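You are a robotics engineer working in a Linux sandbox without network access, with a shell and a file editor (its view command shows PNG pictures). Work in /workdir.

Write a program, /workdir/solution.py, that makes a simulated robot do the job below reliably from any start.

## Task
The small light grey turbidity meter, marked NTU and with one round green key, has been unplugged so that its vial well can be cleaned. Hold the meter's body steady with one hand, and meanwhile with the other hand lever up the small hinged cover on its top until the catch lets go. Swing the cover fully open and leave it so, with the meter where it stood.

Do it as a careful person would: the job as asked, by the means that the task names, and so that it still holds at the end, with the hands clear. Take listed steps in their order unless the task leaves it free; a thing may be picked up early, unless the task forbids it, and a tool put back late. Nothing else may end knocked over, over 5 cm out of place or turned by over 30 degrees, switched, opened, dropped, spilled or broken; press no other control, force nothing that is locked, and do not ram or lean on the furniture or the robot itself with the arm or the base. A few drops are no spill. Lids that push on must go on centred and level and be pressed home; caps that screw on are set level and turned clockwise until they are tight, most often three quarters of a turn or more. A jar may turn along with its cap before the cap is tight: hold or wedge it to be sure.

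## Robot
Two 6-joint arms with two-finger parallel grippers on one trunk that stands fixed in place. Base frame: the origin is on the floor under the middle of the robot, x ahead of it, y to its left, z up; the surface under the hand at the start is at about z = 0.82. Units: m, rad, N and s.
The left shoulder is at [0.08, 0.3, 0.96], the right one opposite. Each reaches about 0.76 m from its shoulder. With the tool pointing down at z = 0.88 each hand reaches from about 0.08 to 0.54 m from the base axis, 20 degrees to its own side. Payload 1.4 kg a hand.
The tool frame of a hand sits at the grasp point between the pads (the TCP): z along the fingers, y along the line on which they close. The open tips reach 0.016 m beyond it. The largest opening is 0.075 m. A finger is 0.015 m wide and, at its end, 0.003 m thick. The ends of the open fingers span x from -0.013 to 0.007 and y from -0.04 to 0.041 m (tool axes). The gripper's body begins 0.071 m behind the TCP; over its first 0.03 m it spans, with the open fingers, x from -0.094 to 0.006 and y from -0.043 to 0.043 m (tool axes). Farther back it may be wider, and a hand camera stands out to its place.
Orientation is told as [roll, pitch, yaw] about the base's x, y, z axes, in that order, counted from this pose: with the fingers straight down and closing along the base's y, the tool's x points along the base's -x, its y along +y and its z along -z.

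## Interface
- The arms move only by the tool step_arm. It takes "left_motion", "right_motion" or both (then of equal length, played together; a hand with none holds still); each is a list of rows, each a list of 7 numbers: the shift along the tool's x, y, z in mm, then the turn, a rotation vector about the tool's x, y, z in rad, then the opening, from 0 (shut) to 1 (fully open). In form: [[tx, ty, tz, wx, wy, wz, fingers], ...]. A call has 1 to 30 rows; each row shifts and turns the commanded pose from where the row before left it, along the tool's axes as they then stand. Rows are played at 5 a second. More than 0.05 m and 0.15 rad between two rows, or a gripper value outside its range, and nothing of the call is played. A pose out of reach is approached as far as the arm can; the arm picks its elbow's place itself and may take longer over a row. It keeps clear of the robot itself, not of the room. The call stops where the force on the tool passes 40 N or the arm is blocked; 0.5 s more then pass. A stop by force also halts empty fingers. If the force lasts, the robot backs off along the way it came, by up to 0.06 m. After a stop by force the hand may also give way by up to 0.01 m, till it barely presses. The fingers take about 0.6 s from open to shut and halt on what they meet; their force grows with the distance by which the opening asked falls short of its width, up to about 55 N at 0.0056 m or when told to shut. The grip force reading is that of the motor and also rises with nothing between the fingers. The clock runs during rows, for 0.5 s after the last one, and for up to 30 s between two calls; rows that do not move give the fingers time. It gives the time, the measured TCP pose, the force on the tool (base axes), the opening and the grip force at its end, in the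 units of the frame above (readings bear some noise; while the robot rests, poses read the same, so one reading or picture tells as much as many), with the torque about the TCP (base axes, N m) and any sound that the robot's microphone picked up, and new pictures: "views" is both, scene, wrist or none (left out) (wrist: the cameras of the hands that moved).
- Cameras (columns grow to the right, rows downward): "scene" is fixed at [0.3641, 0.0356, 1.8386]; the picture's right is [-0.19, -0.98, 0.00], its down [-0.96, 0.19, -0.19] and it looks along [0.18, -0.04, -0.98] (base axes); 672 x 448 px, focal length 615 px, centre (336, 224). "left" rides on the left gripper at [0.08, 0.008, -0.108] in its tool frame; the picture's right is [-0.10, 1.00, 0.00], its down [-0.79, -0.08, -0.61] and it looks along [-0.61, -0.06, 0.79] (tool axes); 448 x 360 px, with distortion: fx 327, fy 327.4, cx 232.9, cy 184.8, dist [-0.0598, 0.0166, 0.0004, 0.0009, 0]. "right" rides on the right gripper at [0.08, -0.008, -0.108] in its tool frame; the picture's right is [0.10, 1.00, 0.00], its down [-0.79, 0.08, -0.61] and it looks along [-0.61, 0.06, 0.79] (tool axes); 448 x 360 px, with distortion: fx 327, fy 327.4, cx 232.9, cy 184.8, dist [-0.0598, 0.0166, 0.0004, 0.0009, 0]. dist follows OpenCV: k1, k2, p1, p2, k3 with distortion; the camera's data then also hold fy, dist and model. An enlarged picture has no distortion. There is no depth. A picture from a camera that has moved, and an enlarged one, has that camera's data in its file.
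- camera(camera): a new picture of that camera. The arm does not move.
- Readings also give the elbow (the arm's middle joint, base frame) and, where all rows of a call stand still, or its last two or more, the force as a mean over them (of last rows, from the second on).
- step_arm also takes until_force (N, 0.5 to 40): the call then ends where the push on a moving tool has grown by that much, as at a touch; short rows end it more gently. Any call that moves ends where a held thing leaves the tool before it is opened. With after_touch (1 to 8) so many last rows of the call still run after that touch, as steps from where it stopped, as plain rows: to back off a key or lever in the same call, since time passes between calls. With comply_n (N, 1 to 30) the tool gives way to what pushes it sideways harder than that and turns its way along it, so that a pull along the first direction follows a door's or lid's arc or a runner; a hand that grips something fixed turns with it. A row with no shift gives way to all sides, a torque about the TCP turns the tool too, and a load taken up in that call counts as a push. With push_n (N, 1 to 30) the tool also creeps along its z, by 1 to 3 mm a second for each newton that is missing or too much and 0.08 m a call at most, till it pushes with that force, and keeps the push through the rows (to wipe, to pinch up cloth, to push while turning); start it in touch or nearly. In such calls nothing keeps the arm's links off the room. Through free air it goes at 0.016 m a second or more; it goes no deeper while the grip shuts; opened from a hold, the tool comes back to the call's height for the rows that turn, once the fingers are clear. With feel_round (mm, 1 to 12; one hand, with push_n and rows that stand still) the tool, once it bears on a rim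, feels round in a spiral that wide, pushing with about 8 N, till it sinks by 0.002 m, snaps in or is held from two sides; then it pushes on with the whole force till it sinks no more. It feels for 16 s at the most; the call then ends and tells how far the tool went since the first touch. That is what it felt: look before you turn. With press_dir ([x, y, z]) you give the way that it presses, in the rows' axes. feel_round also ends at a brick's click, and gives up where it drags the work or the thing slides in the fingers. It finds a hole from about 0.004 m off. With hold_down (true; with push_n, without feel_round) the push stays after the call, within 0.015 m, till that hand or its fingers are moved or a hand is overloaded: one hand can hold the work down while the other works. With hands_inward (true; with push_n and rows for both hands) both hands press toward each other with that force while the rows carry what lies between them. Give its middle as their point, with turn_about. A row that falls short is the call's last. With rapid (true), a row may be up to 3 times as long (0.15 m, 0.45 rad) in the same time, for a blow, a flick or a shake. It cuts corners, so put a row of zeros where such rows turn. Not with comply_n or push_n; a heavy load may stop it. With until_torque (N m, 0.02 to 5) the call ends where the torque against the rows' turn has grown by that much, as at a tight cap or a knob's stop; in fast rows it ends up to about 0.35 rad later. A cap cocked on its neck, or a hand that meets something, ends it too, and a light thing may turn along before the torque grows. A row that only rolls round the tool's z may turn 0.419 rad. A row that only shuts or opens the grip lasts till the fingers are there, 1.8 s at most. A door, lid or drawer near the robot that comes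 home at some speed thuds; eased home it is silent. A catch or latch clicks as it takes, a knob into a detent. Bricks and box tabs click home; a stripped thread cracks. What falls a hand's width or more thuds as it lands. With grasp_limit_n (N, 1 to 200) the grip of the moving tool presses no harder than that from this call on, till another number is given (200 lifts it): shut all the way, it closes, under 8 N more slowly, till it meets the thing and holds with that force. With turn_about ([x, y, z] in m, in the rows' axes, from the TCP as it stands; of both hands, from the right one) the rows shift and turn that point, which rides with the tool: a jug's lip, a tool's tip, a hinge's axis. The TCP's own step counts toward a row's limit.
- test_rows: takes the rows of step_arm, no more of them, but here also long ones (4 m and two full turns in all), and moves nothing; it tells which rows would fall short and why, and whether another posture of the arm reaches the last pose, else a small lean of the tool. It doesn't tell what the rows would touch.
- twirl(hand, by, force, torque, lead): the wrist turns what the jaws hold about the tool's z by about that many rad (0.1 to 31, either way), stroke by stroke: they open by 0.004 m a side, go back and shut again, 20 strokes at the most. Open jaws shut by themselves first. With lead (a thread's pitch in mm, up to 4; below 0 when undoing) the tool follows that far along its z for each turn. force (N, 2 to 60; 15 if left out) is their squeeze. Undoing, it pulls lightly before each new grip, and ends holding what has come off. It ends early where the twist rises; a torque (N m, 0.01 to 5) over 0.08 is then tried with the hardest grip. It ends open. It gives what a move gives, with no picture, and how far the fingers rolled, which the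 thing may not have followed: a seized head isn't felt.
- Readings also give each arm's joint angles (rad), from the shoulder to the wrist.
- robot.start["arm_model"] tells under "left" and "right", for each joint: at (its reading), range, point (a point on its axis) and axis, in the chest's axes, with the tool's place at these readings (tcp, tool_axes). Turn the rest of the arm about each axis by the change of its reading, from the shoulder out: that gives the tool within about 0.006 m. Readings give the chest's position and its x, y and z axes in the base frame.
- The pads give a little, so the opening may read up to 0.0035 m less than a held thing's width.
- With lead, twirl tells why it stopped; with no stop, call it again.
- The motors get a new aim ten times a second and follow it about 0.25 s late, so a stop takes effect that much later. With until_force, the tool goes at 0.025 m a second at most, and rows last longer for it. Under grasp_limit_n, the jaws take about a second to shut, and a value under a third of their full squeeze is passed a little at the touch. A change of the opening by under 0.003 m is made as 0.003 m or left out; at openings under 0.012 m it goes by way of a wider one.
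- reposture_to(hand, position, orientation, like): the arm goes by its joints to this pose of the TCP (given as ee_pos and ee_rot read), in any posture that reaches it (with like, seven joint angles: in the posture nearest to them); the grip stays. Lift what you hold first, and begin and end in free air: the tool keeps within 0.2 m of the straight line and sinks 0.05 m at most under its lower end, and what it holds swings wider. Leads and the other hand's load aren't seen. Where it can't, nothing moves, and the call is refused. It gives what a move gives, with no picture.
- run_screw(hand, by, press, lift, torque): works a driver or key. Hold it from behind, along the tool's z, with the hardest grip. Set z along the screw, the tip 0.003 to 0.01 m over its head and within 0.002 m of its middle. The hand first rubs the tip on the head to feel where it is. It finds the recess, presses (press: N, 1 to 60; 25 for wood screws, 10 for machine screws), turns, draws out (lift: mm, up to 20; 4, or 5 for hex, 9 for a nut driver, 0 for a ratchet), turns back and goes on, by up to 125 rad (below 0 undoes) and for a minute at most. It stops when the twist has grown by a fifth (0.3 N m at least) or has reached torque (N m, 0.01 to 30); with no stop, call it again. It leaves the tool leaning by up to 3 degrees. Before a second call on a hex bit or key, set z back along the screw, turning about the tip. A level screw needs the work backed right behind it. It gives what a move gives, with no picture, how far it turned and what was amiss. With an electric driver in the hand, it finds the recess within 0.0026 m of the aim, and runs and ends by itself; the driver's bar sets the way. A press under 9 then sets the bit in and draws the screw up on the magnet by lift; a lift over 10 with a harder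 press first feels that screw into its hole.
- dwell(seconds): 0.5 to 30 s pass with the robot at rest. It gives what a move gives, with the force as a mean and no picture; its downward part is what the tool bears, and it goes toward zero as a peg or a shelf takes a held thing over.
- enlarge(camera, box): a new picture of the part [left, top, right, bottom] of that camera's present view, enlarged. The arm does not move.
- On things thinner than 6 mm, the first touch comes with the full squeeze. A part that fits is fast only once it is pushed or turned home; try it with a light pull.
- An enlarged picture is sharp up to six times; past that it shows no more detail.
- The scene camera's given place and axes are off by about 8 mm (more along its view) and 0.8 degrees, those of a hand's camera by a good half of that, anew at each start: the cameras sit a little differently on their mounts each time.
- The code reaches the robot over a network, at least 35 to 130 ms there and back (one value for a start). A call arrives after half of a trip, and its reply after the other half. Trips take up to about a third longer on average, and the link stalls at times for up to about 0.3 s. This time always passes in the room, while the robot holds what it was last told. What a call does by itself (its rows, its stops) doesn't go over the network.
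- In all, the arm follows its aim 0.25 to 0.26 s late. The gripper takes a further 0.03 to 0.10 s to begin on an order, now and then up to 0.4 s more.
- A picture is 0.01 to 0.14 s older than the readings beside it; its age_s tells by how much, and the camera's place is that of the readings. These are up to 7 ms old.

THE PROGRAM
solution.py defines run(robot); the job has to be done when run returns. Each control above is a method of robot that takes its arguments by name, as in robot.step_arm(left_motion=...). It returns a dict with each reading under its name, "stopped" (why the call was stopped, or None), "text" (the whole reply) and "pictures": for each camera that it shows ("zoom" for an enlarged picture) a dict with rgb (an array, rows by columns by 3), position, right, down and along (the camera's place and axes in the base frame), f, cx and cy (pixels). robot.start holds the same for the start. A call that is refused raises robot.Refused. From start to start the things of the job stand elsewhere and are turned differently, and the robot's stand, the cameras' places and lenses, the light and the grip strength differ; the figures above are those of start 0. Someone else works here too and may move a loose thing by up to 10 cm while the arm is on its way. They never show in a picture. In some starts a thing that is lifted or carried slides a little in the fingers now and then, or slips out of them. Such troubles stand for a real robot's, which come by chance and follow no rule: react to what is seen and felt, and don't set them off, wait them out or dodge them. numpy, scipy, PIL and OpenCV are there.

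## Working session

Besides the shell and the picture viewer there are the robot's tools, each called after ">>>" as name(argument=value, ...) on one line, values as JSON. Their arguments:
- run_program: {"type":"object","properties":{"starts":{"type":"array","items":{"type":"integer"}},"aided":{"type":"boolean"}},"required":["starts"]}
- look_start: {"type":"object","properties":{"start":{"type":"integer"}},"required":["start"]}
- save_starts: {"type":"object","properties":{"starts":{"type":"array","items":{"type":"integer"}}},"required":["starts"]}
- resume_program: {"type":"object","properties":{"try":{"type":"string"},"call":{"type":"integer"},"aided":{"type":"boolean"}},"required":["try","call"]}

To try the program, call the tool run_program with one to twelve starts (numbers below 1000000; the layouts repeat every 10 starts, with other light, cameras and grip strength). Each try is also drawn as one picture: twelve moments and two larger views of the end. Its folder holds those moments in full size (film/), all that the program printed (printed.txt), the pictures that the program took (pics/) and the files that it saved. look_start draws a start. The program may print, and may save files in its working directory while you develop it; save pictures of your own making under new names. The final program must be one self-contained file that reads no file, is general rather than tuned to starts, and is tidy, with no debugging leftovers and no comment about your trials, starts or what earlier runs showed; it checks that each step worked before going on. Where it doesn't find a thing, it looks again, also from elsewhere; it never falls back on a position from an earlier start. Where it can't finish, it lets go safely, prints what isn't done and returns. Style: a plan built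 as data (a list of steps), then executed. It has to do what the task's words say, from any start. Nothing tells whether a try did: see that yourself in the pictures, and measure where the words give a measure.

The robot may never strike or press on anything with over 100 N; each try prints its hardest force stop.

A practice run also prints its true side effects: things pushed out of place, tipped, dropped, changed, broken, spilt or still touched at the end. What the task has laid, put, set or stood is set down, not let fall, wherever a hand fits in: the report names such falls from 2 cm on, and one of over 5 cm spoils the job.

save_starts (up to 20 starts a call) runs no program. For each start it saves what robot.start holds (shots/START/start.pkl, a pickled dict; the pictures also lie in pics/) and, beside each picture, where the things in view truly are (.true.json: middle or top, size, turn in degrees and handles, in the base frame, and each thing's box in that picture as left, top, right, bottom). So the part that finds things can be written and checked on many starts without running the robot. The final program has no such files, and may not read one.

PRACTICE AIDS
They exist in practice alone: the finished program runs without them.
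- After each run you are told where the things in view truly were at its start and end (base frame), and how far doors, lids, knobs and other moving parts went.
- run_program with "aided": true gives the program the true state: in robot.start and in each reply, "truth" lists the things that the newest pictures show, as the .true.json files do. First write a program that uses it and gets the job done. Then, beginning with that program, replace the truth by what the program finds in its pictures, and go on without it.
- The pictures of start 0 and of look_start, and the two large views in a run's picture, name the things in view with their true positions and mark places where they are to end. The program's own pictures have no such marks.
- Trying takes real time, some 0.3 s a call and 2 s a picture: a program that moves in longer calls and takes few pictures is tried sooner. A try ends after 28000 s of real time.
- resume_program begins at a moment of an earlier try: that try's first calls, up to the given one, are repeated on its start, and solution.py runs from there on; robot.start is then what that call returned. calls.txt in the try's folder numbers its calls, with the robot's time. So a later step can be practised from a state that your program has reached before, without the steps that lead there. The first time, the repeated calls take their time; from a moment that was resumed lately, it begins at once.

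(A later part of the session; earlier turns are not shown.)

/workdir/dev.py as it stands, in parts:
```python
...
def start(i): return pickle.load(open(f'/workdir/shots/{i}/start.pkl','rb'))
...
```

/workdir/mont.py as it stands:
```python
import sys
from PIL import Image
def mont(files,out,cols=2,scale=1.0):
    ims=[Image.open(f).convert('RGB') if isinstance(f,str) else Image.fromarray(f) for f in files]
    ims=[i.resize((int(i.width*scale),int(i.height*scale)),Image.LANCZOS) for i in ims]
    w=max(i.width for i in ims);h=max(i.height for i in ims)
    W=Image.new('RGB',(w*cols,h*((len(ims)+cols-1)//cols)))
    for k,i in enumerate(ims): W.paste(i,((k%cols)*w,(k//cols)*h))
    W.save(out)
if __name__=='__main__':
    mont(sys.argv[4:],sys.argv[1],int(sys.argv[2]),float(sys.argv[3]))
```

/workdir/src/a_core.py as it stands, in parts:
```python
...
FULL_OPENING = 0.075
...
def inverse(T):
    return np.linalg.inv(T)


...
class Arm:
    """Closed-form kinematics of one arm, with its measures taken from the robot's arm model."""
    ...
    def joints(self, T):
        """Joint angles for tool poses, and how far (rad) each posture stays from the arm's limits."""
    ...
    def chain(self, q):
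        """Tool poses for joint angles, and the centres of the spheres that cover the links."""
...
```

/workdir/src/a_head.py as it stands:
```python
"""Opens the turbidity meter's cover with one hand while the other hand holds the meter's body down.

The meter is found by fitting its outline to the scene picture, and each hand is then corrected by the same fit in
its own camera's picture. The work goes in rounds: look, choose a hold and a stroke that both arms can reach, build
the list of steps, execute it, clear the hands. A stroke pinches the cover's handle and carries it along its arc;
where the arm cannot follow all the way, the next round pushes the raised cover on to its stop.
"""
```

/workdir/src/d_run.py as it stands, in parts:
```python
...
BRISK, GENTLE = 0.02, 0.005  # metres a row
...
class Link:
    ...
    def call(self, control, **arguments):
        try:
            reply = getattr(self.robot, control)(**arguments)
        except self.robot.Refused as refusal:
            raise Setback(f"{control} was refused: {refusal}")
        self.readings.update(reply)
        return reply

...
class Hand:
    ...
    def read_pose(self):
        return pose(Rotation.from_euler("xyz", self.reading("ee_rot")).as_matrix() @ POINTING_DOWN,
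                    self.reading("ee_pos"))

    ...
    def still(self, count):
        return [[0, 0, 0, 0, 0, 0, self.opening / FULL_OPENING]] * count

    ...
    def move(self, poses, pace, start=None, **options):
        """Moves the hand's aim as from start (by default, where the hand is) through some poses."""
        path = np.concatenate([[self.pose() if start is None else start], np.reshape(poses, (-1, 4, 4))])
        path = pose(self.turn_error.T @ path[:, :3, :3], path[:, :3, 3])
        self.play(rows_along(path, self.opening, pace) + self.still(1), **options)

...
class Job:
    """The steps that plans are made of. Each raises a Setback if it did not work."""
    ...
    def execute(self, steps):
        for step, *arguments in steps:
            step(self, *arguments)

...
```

```bash
cd /workdir && cat src/b_vision.py
```

```text
# ---------------------------------------------------------------- the meter's outline

class Solid:
    """A convex block: a box whose top may slope along y, with edges rounded by a radius."""

    def __init__(self, box, slope=0.0, radius=0.0):
        low, high = box[0] + radius, box[1] - radius
        corners = np.array([[x, y, z] for x in (low[0], high[0]) for y in (low[1], high[1]) for z in (low[2], high[2])])
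        corners[1::2, 2] += slope * corners[1::2, 1]
        self.radius = radius
        self.normals = unit(np.array([[-1, 0, 0], [1, 0, 0], [0, -1, 0], [0, 1, 0], [0, 0, -1], [0, -slope, 1.0]]))
        self.offsets = (corners @ self.normals.T).max(0) + radius
        touches = np.abs(corners @ self.normals.T + radius - self.offsets) < 1e-9
        self.edges = [(corners[i], corners[j], np.flatnonzero(touches[i] & touches[j]))
                      for i in range(8) for j in range(i) if (touches[i] & touches[j]).sum() == 2]

    def crossed(self, starts, rays):
        """Whether each ray from its start passes through the block."""
        rate = rays @ self.normals.T
        room = (self.offsets - starts @ self.normals.T) / np.where(np.abs(rate) < 1e-9, 1e-9, rate)
        enter = np.where(rate < 0, room, 0).max(-1)
        return np.where(rate < 0, np.inf, room).min(-1) > np.maximum(enter, 0)

    def outline(self, eye):
        """Edges seen from the eye: the silhouette of a rounded block, all near edges of a sharp one."""
        lines = []
        for a, b, faces in self.edges:
            facing = (self.normals[faces] @ (eye - a) > self.radius).sum()
            if facing == 1 or (facing == 2 and not self.radius):
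                side = unit(np.cross(b - a, eye - a))
                side *= np.sign(side @ self.normals[faces].sum(0))
                lines.append(line(a + self.radius * side, b + self.radius * side, side))
        return np.concatenate(lines) if lines else np.zeros((0, 9))


def line(a, b, side, spacing=0.004):
    """Samples along an edge, as rows of point, direction and the direction to its outer side."""
    n = max(1, int(np.linalg.norm(b - a) / spacing))
    points = a + (np.arange(n)[:, None] + 0.5) / n * (b - a)
    return np.c_[points, np.tile(unit(b - a), (n, 1)), np.tile(side, (n, 1))]


def loop(corners, spacing=0.004):
    middle = np.mean(corners, 0)
    return np.concatenate([line(a, b, unit((a + b) / 2 - middle), spacing)
                           for a, b in zip(corners, np.roll(corners, -1, 0))])


def panel_frame(half, front, rear):
    corners = ((-half, front), (half, front), (half, rear), (-half, rear))
    return loop(np.array([on_panel(x, y, 0.002) for x, y in corners]))


BODY_SOLIDS = [Solid(CONSOLE, PANEL_SLOPE, 0.006), Solid(DECK, radius=0.006), Solid(TOWER)]
COVER_SOLID = Solid(COVER)
BEZEL_OUTER = panel_frame(0.053, -0.0678, -0.0298)
BEZEL_INNER = panel_frame(0.050, -0.0653, -0.0332)
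GREEN_KEY = loop(np.array([on_panel(0.04 + 0.0095 * np.cos(a), -0.0928 + 0.009 * np.sin(a), 0.0024)
                           for a in np.linspace(0, 2 * np.pi, 16, endpoint=False)]))
BOW_LINES = [(BAR + [s * x0, 0, z0], BAR + [s * x1, 0, z1]) for s in (-1, 1) for x0, z0, x1, z1 in (
    (0.0, 0.0, 0.0125, 0.0), (0.016, -0.0008, 0.0192, -0.004), (BAR_HALF, -0.0075, BAR_HALF, -0.025))]
DARK, EITHER, BRIGHT = 1, 0, -1


def meter_outline(eye, angle):
    """Visible edge samples of the meter (in its frame), their polarity, and which ones ride on the cover."""
    hinge = cover_pose(angle)
    cover_eye = apply(inverse(hinge), [eye])[0]
    bow = []
    for a, b in BOW_LINES:
        side = unit(np.cross(b - a, cover_eye - a))
        if abs(unit(b - a) @ unit(cover_eye - a)) < 0.95:
            bow += [line(a + s * BAR_RADIUS * side, b + s * BAR_RADIUS * side, s * side, 0.0016) for s in (-1, 1)]
    parts = [(s.outline(eye), BRIGHT if s.radius else EITHER, s, False) for s in BODY_SOLIDS]
    parts += [(COVER_SOLID.outline(cover_eye), EITHER, COVER_SOLID, True), (np.concatenate(bow), DARK, None, True)]
    if BODY_SOLIDS[0].normals[5] @ unit(eye - on_panel(0, -0.05)) > 0.15:
        parts += [(edge, polarity, BODY_SOLIDS[0], False)
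                  for edge, polarity in ((BEZEL_OUTER, DARK), (BEZEL_INNER, BRIGHT), (GREEN_KEY, DARK))]
    samples, polarities, moving = [], [], []
    for edge, polarity, own, on_cover in parts:
        if on_cover:
            edge = np.c_[apply(hinge, edge[:, :3]), edge[:, 3:6] @ hinge[:3, :3].T, edge[:, 6:] @ hinge[:3, :3].T]
        rays = unit(eye - edge[:, :3])
        starts = edge[:, :3] + 0.003 * rays
        seen = np.ones(len(edge), bool)
        for solid in BODY_SOLIDS + [COVER_SOLID]:
            if solid is not own:
                frame = inverse(hinge) if solid is COVER_SOLID else np.eye(4)
                seen &= ~solid.crossed(apply(frame, starts), rays @ frame[:3, :3].T)
                if polarity == BRIGHT and edge is not BEZEL_INNER:
                    seen &= ~solid.crossed(apply(frame, starts), -rays @ frame[:3, :3].T)
        samples.append(edge[seen])
        polarities.append(np.full(seen.sum(), polarity))
        moving.append(np.full(seen.sum(), on_cover))
    return np.concatenate(samples), np.concatenate(polarities), np.concatenate(moving)


# ---------------------------------------------------------------- pictures

class View:
    """An undistorted picture with its camera, its brightness gradients and a mask of what the robot hides."""

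    BINS = 16

    def __init__(self, picture):
        self.focal = np.array([picture["f"], picture.get("fy", picture["f"])], float)
        self.centre = np.array([picture["cx"], picture["cy"]], float)
        self.rgb = np.ascontiguousarray(picture["rgb"])
        self.size = np.array(self.rgb.shape[1::-1])
        if picture.get("dist") is not None:
            K = np.array([[self.focal[0], 0, self.centre[0]], [0, self.focal[1], self.centre[1]], [0, 0, 1]])
            maps = cv2.initUndistortRectifyMap(K, np.array(picture["dist"], float), None, K,
                                               tuple(map(int, self.size)), cv2.CV_32FC1)
            self.rgb = cv2.remap(self.rgb, *maps, cv2.INTER_CUBIC, borderMode=cv2.BORDER_REPLICATE)
        axes = np.c_[picture["right"], picture["down"], picture["along"]]
        self.camera = pose(Rotation.from_matrix(axes).as_matrix(), picture["position"])
        grey = (self.rgb @ np.array([0.5, 0.25, 0.25])).astype(np.float32)
        grey = cv2.GaussianBlur(grey / max(np.percentile(grey, 97), 60), (0, 0), 0.9)
        self.gradient = np.dstack([cv2.Sobel(grey, -1, 1, 0), cv2.Sobel(grey, -1, 0, 1)]) / 8
        self.hidden = np.zeros(grey.shape, np.uint8)

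    def project(self, local):
        return self.centre + self.focal * local[..., :2] / np.maximum(local[..., 2:], 0.01)

    def pixels(self, points):
        return self.project(apply(inverse(self.camera), points))

    def hide(self, centres, radii):
        """Masks the convex outline of some spheres."""
        local = apply(inverse(self.camera), centres)
        ahead = local[:, 2] > 0.02
        if ahead.any():
            turn = np.linspace(0, 2 * np.pi, 8, endpoint=False)
            ring = np.c_[np.cos(turn), np.sin(turn), 0 * turn]
            rim = self.project(local[ahead, None] + radii[ahead, None, None] * ring).reshape(-1, 2)
            cv2.fillConvexPoly(self.hidden, cv2.convexHull(np.clip(rim, -5000, 5000).astype(np.int32)), 1)

    def shows(self, uv, border=4):
        inside = ((uv > border) & (uv < self.size - 1 - border)).all(-1)
        at = np.clip(np.rint(uv), 0, self.size - 1).astype(int)
        return inside & (self.hidden[at[..., 1], at[..., 0]] == 0)

    def edges(self, T, samples):
        """Pixels and outward normals of edge samples whose frame is at T in the camera's frame."""
        uv = self.project(apply(T, samples[:, :3]))
        along = self.project(apply(T, samples[:, :3] + 1e-4 * samples[:, 3:6])) - uv
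        outward = self.project(apply(T, samples[:, :3] + 1e-4 * samples[:, 6:])) - uv
        normal = unit(along[..., ::-1] * [1, -1] + 1e-12)
        return uv, normal * np.sign((normal * outward).sum(-1, keepdims=True) + 1e-12)

    def edge_maps(self, spread):
        """Per direction, then per direction of either sign: how clearly such an edge lies within spread pixels."""
        strength = np.linalg.norm(self.gradient, axis=-1) + 1e-6
        disc = cv2.getStructuringElement(cv2.MORPH_ELLIPSE, (2 * spread + 1,) * 2)
        maps = []
        for a in np.arange(self.BINS) * 2 * np.pi / self.BINS:
            agreement = np.maximum(self.gradient @ np.float32([np.cos(a), np.sin(a)]) / strength, 0)
            response = strength ** 2 / (strength ** 2 + 0.02 ** 2) * agreement ** 8
            maps.append(cv2.GaussianBlur(cv2.dilate(response, disc), (0, 0), spread / 2))
        maps = np.array(maps)
        maps = np.concatenate([maps, 0.7 * np.maximum(maps, np.roll(maps, self.BINS // 2, 0))])
        maps[:, self.hidden > 0] = maps[:, [0, -1]] = maps[:, :, [0, -1]] = 0.3
        return maps

    def agreement(self, maps, uv, normal, polarity):
        turn = np.arctan2(normal[..., 1], normal[..., 0]) + np.pi * (polarity == BRIGHT)
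        layer = np.rint(turn * self.BINS / (2 * np.pi)).astype(int) % self.BINS + self.BINS * (polarity == EITHER)
        at = np.clip(np.rint(uv), 0, self.size - 1).astype(int)
        return maps[layer, at[..., 1], at[..., 0]].mean(-1)

    def nearest_edges(self, uv, normal, polarity, reach):
        """Offset along each normal to the best edge within reach, and how clear that edge is (0 to 1)."""
        steps = np.arange(-reach - 0.5, reach + 0.51, 0.5)
        at = (uv[:, None] + steps[:, None] * normal[:, None]).astype(np.float32)
        gradient = cv2.remap(self.gradient, at[..., 0], at[..., 1], cv2.INTER_LINEAR)
        across = (gradient * normal[:, None]).sum(-1)
        across = np.where(polarity[:, None] == EITHER, np.abs(across), across * polarity[:, None])
        before, here, after = across[:, :-2], across[:, 1:-1], across[:, 2:]
        peak = (here > before) & (here >= after) & (here > 0.85 * np.linalg.norm(gradient[:, 1:-1], axis=-1))
        clear = np.where(peak, here ** 2 / (here ** 2 + 0.012 ** 2), 0)
        best = (clear * np.exp(-(steps[1:-1] / reach) ** 2)).argmax(1)
        i = np.arange(len(uv))
        curve = np.minimum(before[i, best] - 2 * here[i, best] + after[i, best], -1e-9)
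        fine = np.clip(0.25 * (before[i, best] - after[i, best]) / curve, -0.25, 0.25)
        return steps[1:-1][best] + fine, clear[i, best]


def fit_edges(view, outline, x, sigma, reaches):
    """Adjusts the parameters x (zero-mean prior with sigma) so that an outline lies on the picture's edges.

    outline(x) gives samples, their polarity, and a function from parameters to their places in the camera's
    frame. Returns the parameters, their covariance, and for each visible sample how well it is matched.
    """
    x, covariance, matched = np.array(x, float), np.diag(sigma ** 2), np.zeros(0)
    for reach in reaches:
        frame, samples, polarity, place = outline(x)
        uv, normal = view.edges(frame, samples)
        seen = view.shows(uv)
        if seen.sum() < 12:
            return x, covariance, np.zeros(0)
        uv, normal = uv[seen], normal[seen]
        offset, clear = view.nearest_edges(uv, normal, polarity[seen], reach)
        J = np.stack([((view.project(place(x + 1e-5 * e)[seen]) - uv) * normal).sum(-1) / 1e-5
                      for e in np.eye(len(x))], -1)
        step = np.zeros(len(x))
        for _ in range(5):
            miss = offset - J @ step
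            weight = clear / (1 + (miss / (0.4 * reach)) ** 2) ** 2 / 2.0 ** 2
            covariance = np.linalg.inv(J.T @ (J * weight[:, None]) + np.diag(sigma ** -2.0))
            step = covariance @ (J.T @ (weight * offset) - x / sigma ** 2)
        x = x + step
        matched = clear * np.exp(-(miss / 1.8) ** 2)
    return x, covariance, matched


def nudged(camera, x):
    """A camera pose turned by x[:3] about its own axes and shifted by x[3:6] along them."""
    return camera @ pose(turn_matrix(x[..., :3]), x[..., 3:6])


class Sighting:
    """The meter fitted in one picture. Parameters: the camera's error (6), the meter's x, y, yaw, the cover."""

    def __init__(self, view, camera, meter, angle, sigma, x=np.zeros(10), reaches=(8, 6, 4, 3, 2.5, 2, 2)):
        def state(x):
            return (nudged(camera, x), pose(rot(2, x[8]) @ meter[:3, :3], meter[:3, 3] + [x[6], x[7], 0]),
                    angle + x[9])

        def outline(x):
            C, M, a = state(x)
            samples, polarity, moving = meter_outline((inverse(M) @ C)[:3, 3], a)
            self.on_cover = moving[view.shows(view.project(apply(inverse(C) @ M, samples[:, :3])))]

            def place(y):
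                C, M, b = state(y)
                points = np.where(moving[:, None], apply(cover_pose(b - a), samples[:, :3]), samples[:, :3])
                return apply(inverse(C) @ M, points)

            return inverse(C) @ M, samples, polarity, place

        self.x, self.covariance, self.matched = fit_edges(view, outline, x, sigma, reaches)
        self.camera, self.meter, self.angle = state(self.x)
        self.support = self.matched.mean() if len(self.matched) else 0.0
        self.score = (self.matched - 0.25).sum() - ((self.x / sigma) ** 2).sum()


SCENE_DOUBT = np.array([0.008] * 3 + [0.005, 0.005, 0.008] + [0.03, 0.03, 0.2, 0.02])
SEARCH_AREA = ((0.25, 0.85), (-0.35, 0.45))


def best_apart(scores, places, count, apart):
    """Indices of the best few scores whose places lie apart."""
    chosen, scores = [], scores.copy()
    while len(chosen) < count and np.isfinite(scores).any():
        chosen.append(scores.argmax())
        scores[np.linalg.norm(places - places[chosen[-1]], axis=-1) < apart] = -np.inf
    return chosen


def search_meter(view, area, angle):
    """Seeks the meter's body in a scene picture, at any heading, over an area (x range, y range) of the bench."""
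    maps = view.edge_maps(4)
    grid = np.stack(np.meshgrid(*[np.arange(a, b, 0.01) for a, b in area], [BENCH_Z]), -1).reshape(-1, 3)
    uv = view.pixels(grid + [0, 0, PANEL_TOP])
    inside = ((uv > 0) & (uv < view.size - 1)).all(-1)
    grid, uv = grid[inside], uv[inside].astype(int)
    brightness = cv2.blur(view.rgb.mean(-1), (41, 41))[uv[:, 1], uv[:, 0]]
    grid = grid[brightness >= np.percentile(brightness, 40)] if len(grid) else grid
    if not len(grid):
        return None
    scores, meters = [], []
    for yaw in np.radians(np.arange(0, 360, 5)):
        M = pose(rot(2, yaw), grid)
        middle = inverse(view.camera) @ pose(rot(2, yaw), np.median(grid, 0))
        samples, polarity, moving = meter_outline(inverse(middle)[:3, 3], 0.0)
        use = np.flatnonzero(~moving & (polarity != EITHER))[::3]
        uv = view.project(apply(inverse(view.camera) @ M, samples[use, :3]))
        scores.append(view.agreement(maps, uv, view.edges(middle, samples[use])[1], polarity[use]))
        meters.append(M)
    scores, meters = np.concatenate(scores), np.concatenate(meters)
    places = np.c_[meters[:, :2, 3], 0.12 * meters[:, :2, 0]]
    found = [Sighting(view, view.camera, meters[i], angle, SCENE_DOUBT) for i in best_apart(scores, places, 6, 0.04)]
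    return max(found, key=lambda s: s.score)


def sight_cover(view, body):
    """Refits a scene sighting in this picture, with the cover at whatever angle fits best."""
    body = Sighting(view, body.camera, body.meter, body.angle, SCENE_DOUBT, reaches=(6, 4, 3))
    maps = view.edge_maps(3)
    frame = inverse(body.camera) @ body.meter
    angles, scores = np.radians(np.arange(0, 91, 1.5)), []
    for a in angles:
        samples, polarity, moving = meter_outline(inverse(frame)[:3, 3], a)
        scores.append(view.agreement(maps, *view.edges(frame, samples[moving]), polarity[moving]))
    fits = [Sighting(view, body.camera, body.meter, angles[i], np.r_[SCENE_DOUBT[:9], 0.1], reaches=(5, 4, 3, 2, 2))
            for i in best_apart(np.array(scores), angles[:, None], 4, 0.07)]
    return max(fits, key=lambda s: s.score)


def sight_from_hand(view, camera, meter, angle, doubt, angle_doubt):
    """Finds where a hand camera truly is from its picture of the meter; doubt scales the search."""
    sigma = np.r_[doubt * np.array([0.06] * 3 + [0.014] * 3), 1e-5, 1e-5, 1e-5, angle_doubt]
    maps = view.edge_maps(4)
    samples, polarity, _ = meter_outline((inverse(meter) @ camera)[:3, 3], angle)
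    samples, polarity = samples[::2], polarity[::2]
    span = np.arange(-int(22 * doubt), int(22 * doubt) + 1) * 4.0
    shifts = np.stack(np.meshgrid(span, span), -1).reshape(-1, 2)
    turns = np.c_[shifts[:, 1], -shifts[:, 0], np.zeros((len(shifts), 8))] / view.focal[0]
    bar = apply(inverse(camera) @ meter @ cover_pose(angle), [BAR])[0]
    scores, guesses = [], []
    for roll in np.linspace(-1.5, 1.5, 5) * sigma[2]:
        for nearer in np.linspace(-2.1, 2.1, 7) * sigma[5]:
            spin = roll * unit(bar)
            x = np.r_[spin, nearer * unit(bar), np.zeros(4)]
            uv, normal = view.edges(inverse(nudged(camera, x)) @ meter, samples)
            near = ((uv > -span[-1]) & (uv < view.size + span[-1])).all(-1)
            if near.sum() > 12:
                fit = view.agreement(maps, uv[near] + shifts[:, None], normal[near], polarity[near])
                guesses.append(x + turns)
                scores.append((fit - 0.3) * near.sum() - 0.2 * ((guesses[-1] / sigma) ** 2).sum(-1))
    if not scores:
        return None
    scores, guesses = np.concatenate(scores), np.concatenate(guesses)
    fits = [Sighting(view, camera, meter, angle, sigma, guesses[i], (12, 9, 7, 5, 4, 3, 2.5, 2, 2))
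            for i in best_apart(scores, guesses[:, :6] / sigma[:6], 5, 0.9)]
    return max(fits, key=lambda s: s.score)


# Outline of a finger as the hand camera sees it, from its outer side over the tip to the pad's far edge.
FINGER_OUTLINE = np.array([
    [0.0109, 0.0205, -0.0396], [0.0055, 0.0078, -0.0096], [0.0062, 0.0028, 0.0154], [0.0057, 0.0002, 0.0158],
    [-0.0046, -0.0001, 0.0158], [-0.0192, 0.0001, 0.0003], [-0.0436, 0.0016, -0.0283]])
FINGER_SIDES = np.array([[0, 1, 0], [0, 1, 0], [0, 0, 1], [0, -1, 0], [0, -1, 0], [0, -1, 0.0]])
MOUNT_ERROR = np.array([0.004] * 3 + [0.003, 0.003, 0.006])


def calibrate_mount(view, mount, opening):
    """The camera's true pose in the tool frame, from where the fingers appear, and how well they matched."""
    finger = np.concatenate([line(a, b, side, 0.0005 if side[2] else 0.0012)
                             for a, b, side in zip(FINGER_OUTLINE, FINGER_OUTLINE[1:], FINGER_SIDES)])
    finger[:, 1] += opening / 2
    samples = np.r_[finger, finger * np.tile([1, -1, 1], 3)]
    polarity = np.full(len(samples), EITHER)

    def outline(x):
        return (inverse(nudged(mount, x)), samples, polarity,
                lambda y: apply(inverse(nudged(mount, y)), samples[:, :3]))

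    span = np.linspace(-0.0105, 0.0105, 15)
    guesses = np.stack(np.meshgrid(0, 0, 0, span, span, 1.6 * span[::2]), -1).reshape(-1, 6)
    frames = inverse(nudged(mount, guesses))
    scores = view.agreement(view.edge_maps(2), *view.edges(frames, samples), polarity)
    fits = [fit_edges(view, outline, guesses[i], MOUNT_ERROR, (5, 4, 3, 2, 2))
            for i in best_apart(scores, guesses, 4, 0.004)]
    x, _, matched = max(fits, key=lambda f: f[2].sum() - ((f[0] / MOUNT_ERROR) ** 2).sum())
    return nudged(mount, x), matched.sum() / len(samples)


# ---------------------------------------------------------------- the tall dispenser bottle beside the meter

BOTTLE = [(0.066, 0.005), (0.066, 0.14), (0.026, 0.21)]
BOTTLE_CAPS = [[(0.031, 0.212), (0.031, 0.243)], [(0.027, 0.345), (0.027, 0.362)]]
SPOUT_LENGTH, SPOUT_TOP, SPOUT_TIP = 0.13, 0.235, 0.165


def find_dispenser(view):
    """The pose of the brown bottle with green caps (x along its spout), or None if the picture shows none."""
    r, g, b = np.moveaxis(cv2.GaussianBlur(view.rgb, (0, 0), 1.2).astype(np.float32) + 4, -1, 0)
    tint = [np.median(c) / np.median(g) for c in (r, b)]
    r, b = r / tint[0], b / tint[1]
    brown = (r > 1.4 * g) & (r > 1.5 * b) & (g > 0.2 * r)
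    green = (g > 1.25 * r) & (g > 1.03 * b) & (g > 40)
    count, _, stats, middles = cv2.connectedComponentsWithStats(brown.astype(np.uint8))
    if count < 2 or stats[1:, 4].max() < 500:
        return None
    ray = view.camera[:3, :3] @ np.r_[(middles[1 + stats[1:, 4].argmax()] - view.centre) / view.focal, 1]
    if ray[2] > -0.2:
        return None
    foot = view.camera[:3, 3] + ray * (BENCH_Z + 0.09 - view.camera[2, 3]) / ray[2] - [0, 0, 0.09]
    turn = np.radians(np.arange(0, 360, 5))
    ring = np.c_[np.cos(turn), np.sin(turn), 0 * turn]
    gains = [np.where(view.hidden > 0, 0, gain) for gain in (np.where(brown, 1, -0.4), np.where(green, 2, -0.8))]

    def overlap(foot):
        total = 0
        for profile, gain in [(BOTTLE, gains[0])] + [(cap, gains[1]) for cap in BOTTLE_CAPS]:
            rim = view.pixels(np.concatenate([foot + radius * ring + [0, 0, z] for radius, z in profile]))
            mask = np.zeros(brown.shape, np.uint8)
            cv2.fillConvexPoly(mask, cv2.convexHull(np.rint(rim).astype(np.int32)), 1)
            total += gain[mask > 0].sum()
        return total

    for step in (0.03, 0.02, 0.02, 0.01, 0.01, 0.005, 0.005, 0.002, 0.002):
        foot = max([foot] + list(foot + step * ring[::9]), key=overlap)
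    thin = cv2.morphologyEx(np.minimum(r, g), cv2.MORPH_TOPHAT, np.ones((13, 13), np.uint8))
    thin = cv2.GaussianBlur(np.minimum(thin, 50), (0, 0), 1.5)
    uv = view.pixels(foot + [0, 0, SPOUT_TOP] + np.linspace(0.045, 0.12, 16)[:, None] * ring[:, None])
    at = np.clip(np.rint(uv), 0, view.size - 1).astype(int)
    line_seen = np.where(view.shows(uv), thin[at[..., 1], at[..., 0]], 15).mean(-1)
    facing_user = 5 * np.cos(turn - np.pi)
    return pose(rot(2, turn[(line_seen + facing_user).argmax()]), foot)
```

```bash
cd /workdir && cat tl.py tj.py tplan.py dev.py; cat runs/009_start9/debug.txt | cut -c1-200
```

```text
from dev import *
def load(run):
    L,S=pickle.load(open(f'runs/{run}/log.pkl','rb'));return L,S
def rp(r,h): return pose(Rotation.from_euler('xyz',r[h+'_ee_rot']).as_matrix()@POINTING_DOWN,r[h+'_ee_pos'])
def show(run,a,b):
    L,S=load(run);st={}
    for k,(c,arg,r) in enumerate(L,1):
        if a<=k<=b and c=='step_arm':
            h='left' if 'left_motion' in arg else 'right';A=rp(st,h);B=rp(r,h);C=A.copy()
            for row in arg[h+'_motion']: C=C@pose(turn_matrix(np.array(row[3:6])),np.array(row[:3])/1000)
            print(k,h,'cmd',((C-A)[:3,3]*1000).round(1),'got',((B-A)[:3,3]*1000).round(1),'drot',np.degrees(turn_between(C,B)).round(1),'F',r[h+'_force'],'w',r[h+'_width'],'dq',(np.delete(np.subtract(r[h+'_joint angles'],st[h+'_joint angles']),2)*57.3).round(1),{k:v for k,v in arg.items() if 'motion' not in k and k!='press_dir'})
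        st.update(r)
if __name__=='__main__': show(sys.argv[1],int(sys.argv[2]),int(sys.argv[3]))
from tl import *
def jac(arm,q):
    T=arm.chain(q)[0];J=[]
    for e in np.eye(6):
        U=arm.chain(q+1e-5*e)[0];J.append(np.r_[(U-T)[:3,3],turn_between(T,U)]/1e-5)
    return np.array(J).T
def series(run,i,h):
    L,S=load(run);s=start(i);arm=Arm(h,s);C=rp(s,h);out=[];prev=np.delete(s[h+'_joint angles'],2)
    for k,(c,arg,r) in enumerate(L,1):
        if c=='step_arm' and h+'_motion' in arg:
            if 'push_n' in arg: break
            for row in arg[h+'_motion']: C=C@pose(turn_matrix(np.array(row[3:6])),np.array(row[:3])/1000)
            q=np.delete(r[h+'_joint angles'],2);qm=arm.joints(rp(r,h))[0];qc=arm.joints(C)[0]
            tau=-jac(arm,q).T@np.r_[r[h+'_force'],r[h+'_wrist_torque']]
            out.append((k,q,qc-qm,q-prev,tau,qm-q));prev=q
    return out
if __name__=='__main__':
  np.set_printoptions(precision=2,suppress=True,linewidth=220)
  for run,i,h in (('009_start8',8,'right'),('009_start9',9,'left')):
    print(run)
    for k,q,e,dq,tau,m in series(run,i,h)[:22]: print(k,'e',(e*57.3).round(1),'dq',(dq*57.3).round(1),'tau',tau,'ik',(m*57.3).round(1))
from dev import *
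def mkroom(i,M=None,angle=0):
    s=start(i);room=Room(s['right_ee_pos'][1],s['left_ee_pos'][1]);room.meter=trueM(i) if M is None else M;room.angle=angle
    d={2:[.72,-.26,.82]}.get(i)
    room.dispenser=pose(rot(2,np.pi),d if d else trueD(i))
    return s,[Arm(h,s) for h in HANDS],room
def desc(o,room,arms):
    arm=[a for a in arms if a.name==o.hand][0];q,sp=arm.joints(room.meter@o.path)
    T=room.meter@o.path[1];T2=room.meter@o.path[-2]
    x=f'{o.kind} {o.hand} cost {o.cost:.2f} spare {sp.min():.2f} z0 {T[:3,2].round(2)} z1 {T2[:3,2].round(2)} q {q[1].round(2)} lm {landmarks_in_view(o.path[0])}'
    if o.kind=='grip':
        b=apply(o.path[-3],[GRIP_POINT])[0]-PIVOT;e=np.degrees(np.arctan2(b[2],-b[1]))-45;ph=lambda T:np.degrees(np.arctan2(-T[1,2],-T[2,2]))
        x+=f' end {e:.0f} psi {np.degrees(np.arcsin(-T[0,2]*0-o.path[2][0,2])):.0f} d0 {ph(o.path[2])-np.degrees(room.angle):.0f} d1 {ph(o.path[-3])-e:.0f}'
    if o.kind=='hold': x+=f' spot {apply(o.path[-1],[FINGERTIP])[0][:2]}'
    return x
if __name__=='__main__':
  for i in range(10):
    for ang in (0,35):
        s,arms,room=mkroom(i,None,np.radians(ang));t=time.time()
        r=choose_stroke_and_hold(arms,room,[])
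        print(i,ang,f'{time.time()-t:.1f}s', 'NONE' if r is None else f'armgap {arm_distance(r[1].spheres[2],r[0].spheres):.3f}')
        if r:
            for o in r: print('    ',desc(o,room,arms))
import pickle,json,time,glob,os,sys
for f in ('a_core','b_vision','c_plan','d_run'):
    if os.path.exists(f'/workdir/src/{f}.py'): exec(compile(open(f'/workdir/src/{f}.py').read(),f,'exec'))
from mont import mont
np.set_printoptions(precision=3,suppress=True,linewidth=200)
def truth(i):
    return {x['name']:x for x in json.load(open(f'/workdir/shots/{i}/pics/000_scene.true.json'))['things']}
def trueM(i):
    t=truth(i%10)['turbidity meter'];return pose(rot(2,np.radians(t['yaw'])),[*t['centre'][:2],.82])
def trueD(i):
    t=truth(i%10+10)['bottle-top dispenser'];return np.array([t['centre'][0]+.034,t['centre'][1],.82])
def start(i): return pickle.load(open(f'/workdir/shots/{i}/start.pkl','rb'))
def yaw(M): return np.degrees(np.arctan2(M[1,0],M[0,0]))
def draw(v,s,k=1):
    im=cv2.resize(v.rgb,None,fx=k,fy=k,interpolation=2)
    im[cv2.resize(v.hidden,None,fx=k,fy=k,interpolation=0)>0,2]=120
    T=inverse(s.camera)@s.meter;S,p,m=meter_outline(inverse(T)[:3,3],s.angle)
    for (u,w),q in zip((v.edges(T,S)[0]+.5)*k-.5,p):
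        if abs(u)<1e4 and abs(w)<1e4: cv2.circle(im,(int(u*16),int(w*16)),12,[(0,200,255),(255,0,0),(0,255,0)][q],-1,cv2.LINE_AA,4)
    return im
def loadpic(f):
    from PIL import Image
    c=json.load(open(f[:-3]+'json'));c['rgb']=np.array(Image.open(f).convert('RGB'));return c
      way_up (0.075, 0.0)
      mount #5 q 0.75 d [-6.7 -1.9 11.5]
      way_up (0.0, np.float64(0.0))
      mount #11 q 0.73 d [-0.3 -0.9 -2.6]
      search #12 n 649 sup 0.86 at [0.608 0.029] -132.2
      cover #13 n 649 sup 0.88 cover sup 0.72 angle 0.2
 13 t21 cpu4.3 survey  meter [0.608 0.029] -132.2 angle 0.0 disp (array([ 0.615, -0.222]), 180)
 15 t40 cpu0.0 come_over right hold end 0 cost 1.14 q [ 0.824  0.367  0.     1.709  0.215  1.798 -1.194]
      search #16 n 637 sup 0.86 at [0.608 0.029] -132.1
 16 t40 cpu1.0 confirm_meter  meter [0.608 0.029] -132.2 angle 0.0 disp (array([ 0.615, -0.222]), 180)
      sight #17 n 231 sup 0.92 x [ 25. -16.   7.   8.   9. -11.] angle 0.0
 17 t40 cpu0.9 sight right perr [-10.5  -7.9   3.7] rerr [-0.  -0.4 -1.7]
 18 t45 cpu0.0 approach right miss [1.2 3.5 6. ]
      search #19 n 636 sup 0.85 at [0.608 0.029] -132.1
 19 t45 cpu1.2 confirm_meter  meter [0.608 0.029] -132.2 angle 0.0 disp (array([ 0.615, -0.222]), 180)
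      sight #20 n 232 sup 0.87 x [-1. -2. -4.  2.  1.  2.] angle 0.0
 20 t45 cpu0.8 sight right perr [-11.4  -6.6   2.3] rerr [ 0.  -0.7 -1.6]
 21 t50 cpu0.0 approach right miss [-0.4  2.1  0.8]
 22 t54 cpu0.0 hold_down right tip [ 0.051 -0.104  0.053] d [0.006] F [0.1 1.4 7.3]
 24 t62 cpu0.0 come_over left grip end 35 cost 6.19 q [0.38  0.66  0.    1.086 0.503 1.477 1.344]
      sight #25 n 257 sup 0.78 x [  3.  99. -25.  -6.  -5.   4.] angle 0.0
 25 t62 cpu1.2 sight left perr [ 0.1 -1.4 -9.1] rerr [-1.   4.6  3.4]
 26 t66 cpu0.0 approach left miss [-1.2 -0.9  2.1]
      sight #27 n 243 sup 0.73 x [ 5.  2.  0. -1. -0. -0.] angle -0.0
 27 t66 cpu0.4 sight left perr [-0.  -2.4 -9.4] rerr [-1.1  4.9  3.3]
 28 t67 cpu0.0 approach left miss [-0.2 -1.4  1.1]
 33 t74 cpu0.0 approach left miss [-0.4 -0.4 -2.6]
      sight #34 n 213 sup 0.71 x [-3. -2. -0.  1. -0.  0.] angle -0.0
 34 t74 cpu0.5 sight left perr [-0.1 -2.2 -9.8] rerr [-1.1  4.7  3.4]
 35 t76 cpu0.0 approach left miss [-0.2  0.1 -1.5]
 35 t76 cpu0.0 check_hold right tip [ 0.043 -0.108  0.05 ] d [0.005] F [-4.5 -1.1 10.3]
 37 t80 cpu0.0 pinch left w 0.0086 F [-3.8  2.4  0.5] holdF [-3.8 -1.9 10. ] angle 0
 40 t85 cpu0.0 swing left w 0.0086 F [ 3.1 -0.2  1.4] holdF [-5.1 -1.  10.5] angle 35
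 40 t85 cpu0.0 check_pinch left w 0.0086 F [ 3.1 -0.2  1.4] holdF [-5.1 -1.  10.5] angle 35
      search #46 n 653 sup 0.74 at [0.61 0.03] -132.2
      cover #47 n 689 sup 0.85 cover sup 0.64 angle 25.3
 47 t102 cpu3.5 survey  meter [0.61 0.03] -132.2 angle 25.3 disp (array([ 0.613, -0.222]), 175)
Not done: the cover was last seen open by 25 of 90 degrees.
```

```bash
cd /workdir && ls runs/009_start9 runs/009_start9/film && python tl.py 009_start9 15 46 | cut -c1-230
```

```text
runs/009_start9:
calls.txt
debug.txt
film
film.png
log.pkl
pics
printed.txt
solution.py

runs/009_start9/film:
00_0s.png
01_7s.png
02_19s.png
03_34s.png
04_40s.png
05_45s.png
06_54s.png
07_67s.png
08_78s.png
09_89s.png
10_102s.png
11_106s.png
15 right cmd [130.6 331.5 -45.9] got [129.5 328.4 -44.8] drot [ 0.4  0.1 -0. ] F [-3.0, -2.8, -0.4] w 0.0 dq [ 47.1  60.9 -39.  -13.6  12.6 -68.6] {}
18 right cmd [ 11.6  11.  -59.8] got [ 12.8  14.5 -53.8] drot [ 0.2 -0.7 -0.6] F [-2.9, -3.4, 1.2] w 0.0 dq [ -0.1   7.6   2.1 -10.2  -0.8  -1.2] {'until_force': 22.0}
21 right cmd [ -0.3  -4.8 -37.6] got [ -0.7  -2.7 -36.8] drot [-0.1 -0.1  0.4] F [-0.7, -0.2, 1.8] w 0.0 dq [-0.5  3.2  3.8 -6.2 -1.3 -0.6] {'until_force': 22.0}
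22 right cmd [0. 0. 0.] got [ 16.   20.7 -10.1] drot [ 5.8 -6.7  0.7] F [0.1, 1.4, 7.3] w 0.0 dq [  0.4   5.2   1.7 -15.9   0.3  -1. ] {'push_n': 12.0, 'hold_down': True}
23 left cmd [0. 0. 0.] got [0.1 0.3 0.7] drot [-0.  -0.3  0.1] F [-0.5, -1.5, -0.8] w 0.03 dq [-0.1 -0.3  0.2 -0.3 -0.1 -0.1] {'grasp_limit_n': 20.0}
24 left cmd [ 265.2 -285.9    2.9] got [ 266.5 -283.3    8.4] drot [-0.  -0.8  0.2] F [-6.3, 3.2, -2.1] w 0.03 dq [ 22.2  77.6 -75.1   3.   -5.3  77.3] {}
26 left cmd [  5.3  -5.  -32.7] got [  4.1  -5.9 -30.6] drot [-0.5  0.3  0.3] F [2.9, -0.8, 2.0] w 0.03 dq [  0.1   0.5   7.7 -11.   -1.4  -3.6] {'until_force': 22.0}
28 left cmd [ 1.3  1.9 -1.9] got [ 1.1  0.5 -0.8] drot [-0.2 -0.2 -0.3] F [0.6, -0.6, 1.5] w 0.03 dq [ 0.   0.   0.4 -0.7  0.  -0.7] {'until_force': 22.0}
29 left cmd [ 20.5  -9.9 -20. ] got [ 18.5  -8.5 -22.5] drot [-0.   0.1 -0.2] F [-6.9, 4.2, -0.8] w 0.03 dq [ 0.1  6.2 -5.6 -0.3  0.2  0. ] {'until_force': 22.0}
30 left cmd [ 2.  -1.4  2.5] got [ 3.2 -0.8  4.6] drot [ 0.4 -0.   0.2] F [-8.3, 3.5, -1.2] w 0.03 dq [ 0.2  0.7 -2.3  1.5  0.7  0.1] {}
31 left cmd [-1.2 -0.6 -2.1] got [ 0.1 -1.6 -0.6] drot [ 0.  -0.3 -0.1] F [1.3, 0.4, 0.4] w 0.03 dq [ 0.   0.   0.4 -0.8 -0.4  0. ] {}
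32 left cmd [-1.3  1.  -1.5] got [-1.6  0.5 -3.9] drot [ 0.2  0.2 -0.1] F [1.0, 0.5, 1.3] w 0.03 dq [0.  0.  0.6 0.  0.  0. ] {}
33 left cmd [0.3 0.5 2.4] got [-0.1  0.1 -0.2] drot [ 0.2  0.2 -0.1] F [-3.2, 1.8, -1.0] w 0.03 dq [0. 0. 0. 0. 0. 0.] {}
35 left cmd [0.4 0.1 2.9] got [0.2 0.2 1.4] drot [0.3 0.1 0. ] F [-4.1, 2.4, -1.6] w 0.03 dq [-0.1  0.  -0.3  0.4  0.   0. ] {'until_force': 22.0}
36 left cmd [0. 0. 0.] got [ 0.4 -0.1  1.4] drot [-0.1 -0.3 -0.1] F [-4.4, 2.3, 0.6] w 0.0086 dq [ 0.   0.  -0.2 -0.1  0.   0. ] {'grasp_limit_n': 20.0}
37 left cmd [0. 0. 0.] got [0. 0. 0.] drot [0. 0. 0.] F [-3.8, 2.4, 0.5] w 0.0086 dq [ 0.   0.   0.   0.   0.  -0.1] {}
38 left cmd [ 31.5 -28.7  21.9] got [ 27.6 -25.7  21.3] drot [ 1.1  0.6 -0.8] F [-11.0, 5.9, -1.7] w 0.0086 dq [  0.8   7.4 -13.6   0.5  -1.6   1.4] {}
39 left cmd [ 3.6 -3.3  1. ] got [ 4.4 -3.1  1.7] drot [-0.1 -0.2 -0. ] F [-1.8, 1.9, 0.8] w 0.0086 dq [ 0.1  2.  -3.7  1.5  0.   0.1] {}
40 left cmd [-0.9  0.8 -0.3] got [ 0.2 -0.2 -0.1] drot [-0. -0. -0.] F [3.1, -0.2, 1.4] w 0.0086 dq [ 0.   0.   0.  -0.1  0.   0. ] {}
41 left cmd [0. 0. 0.] got [ 0.7 -0.6 -3.2] drot [-0.8  0.3  0.4] F [3.7, -1.7, 1.1] w 0.0238 dq [ 0.   0.1  0.9 -1.   0.   0.9] {'grasp_limit_n': 20.0}
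42 left cmd [-28.9  17.1  51.7] got [-26.3  15.8  37.2] drot [0.5 0.5 0.7] F [1.1, -0.1, -1.9] w 0.0238 dq [ -0.2 -10.    8.7   1.8   0.6   0. ] {}
43 left cmd [-300.1  313.8   -4.5] got [-301.3  315.     2.2] drot [-1.1 -0.3 -0.2] F [1.2, -0.8, 2.2] w 0.0238 dq [-27.  -88.5  83.3   3.3   0.6 -78.9] {}
44 right cmd [-5.  -4.2 87.3] got [-13.1 -23.    8.2] drot [-8.9  9.9 -0.6] F [0.9, -0.1, -2.5] w 0.0 dq [-0.9 -4.7 -5.7 23.8 -1.   0.7] {}
45 right cmd [-136.4 -339.9  135.3] got [-136.9 -340.5  142.9] drot [ 0.6 -1.5 -0.5] F [2.5, 1.1, 1.3] w 0.0 dq [-45.7 -71.9  36.3  24.7 -10.6  71.2] {}
```

```bash
cd /workdir && cat > src/e5.py <<'EOF'

import pickle
def run(robot):
    job = Job(robot); hands = list(job.hands.values())
    job.execute([(Job.look_around,)] + [(s, h) for h in hands for s in (Job.rise, Job.rest)])
    out = []
    for posture in ([0.0, -0.3, 2.0, 0.5, 1.57, 0.0], [0.35, 0.45, 1.0, 0.9, 1.57, 0.8]):
        qc = {}
        rows = {}
        for h in hands:
            q0 = h.arm.joints(h.read_pose())[0]
            h.move(h.arm.chain(np.linspace(q0, posture, 20))[0], BRISK)
            qc[h.name] = h.arm.joints(h.read_pose())[0]
        for j in range(6):
            for d in (5, -1, -1, -1, -1, -1, -5, 1, 1, 1, 2):
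                a = {}
                for h in hands:
                    q1 = qc[h.name] + np.radians(d) * np.eye(6)[j]
                    T = h.arm.chain(np.linspace(qc[h.name], q1, 3 if abs(d) < 3 else 7))[0]
                    D = inverse(T[:-1]) @ T[1:]
                    a[h.name + '_motion'] = np.c_[1000 * D[:, :3, 3], Rotation.from_matrix(D[:, :3, :3]).as_rotvec(), np.full(len(D), h.opening / FULL_OPENING)].tolist() + h.still(4)
                    qc[h.name] = q1
                r = job.link.call('step_arm', **a)
                out.append((j, d, dict(qc), {k: v for k, v in r.items() if k != 'pictures'}))
    pickle.dump(out, open('ident.pkl', 'wb'))
    print(r['text'][-900:])
EOF
cat src/a_head.py src/a_core.py src/b_vision.py src/c_plan.py src/d_run.py src/e5.py > solution.py
python - <<'EOF'
from dev import *
s=start(0);a=Arm('left',s);b=Arm('right',s)
for p in ([0.0, -0.3, 2.0, 0.5, 1.57, 0.0], [0.35, 0.45, 1.0, 0.9, 1.57, 0.8]):
    print(a.chain(np.array(p))[0][:3,3], b.chain(np.array(p))[0][:3,3], a.chain(np.array(p))[0][:3,2])
print(a.range)
EOF
```

```text
[0.421 0.3   1.063] [ 0.421 -0.3    1.063] [ 0.808 -0.001 -0.589]
[0.538 0.092 1.096] [ 0.538 -0.092  1.096] [ 0.668 -0.245 -0.703]
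[[-2.583  3.019]
 [-1.536  2.059]
 [ 0.035  3.054]
 [-1.536  1.536]
 [ 0.035  3.107]
 [-2.059  2.059]]
```

```bash
cd /workdir && sed -i 's/\[0.0, -0.3, 2.0, 0.5, 1.57, 0.0\], \[0.35, 0.45, 1.0, 0.9, 1.57, 0.8\]/[0.25, -0.45, 2.0, 0.45, 1.57, 0.0], [0.28, 0.45, 1.0, 0.9, 1.57, 0.8]/' src/e5.py && cat src/a_head.py src/a_core.py src/b_vision.py src/c_plan.py src/d_run.py src/e5.py > solution.py
```

```text
(no output)
```

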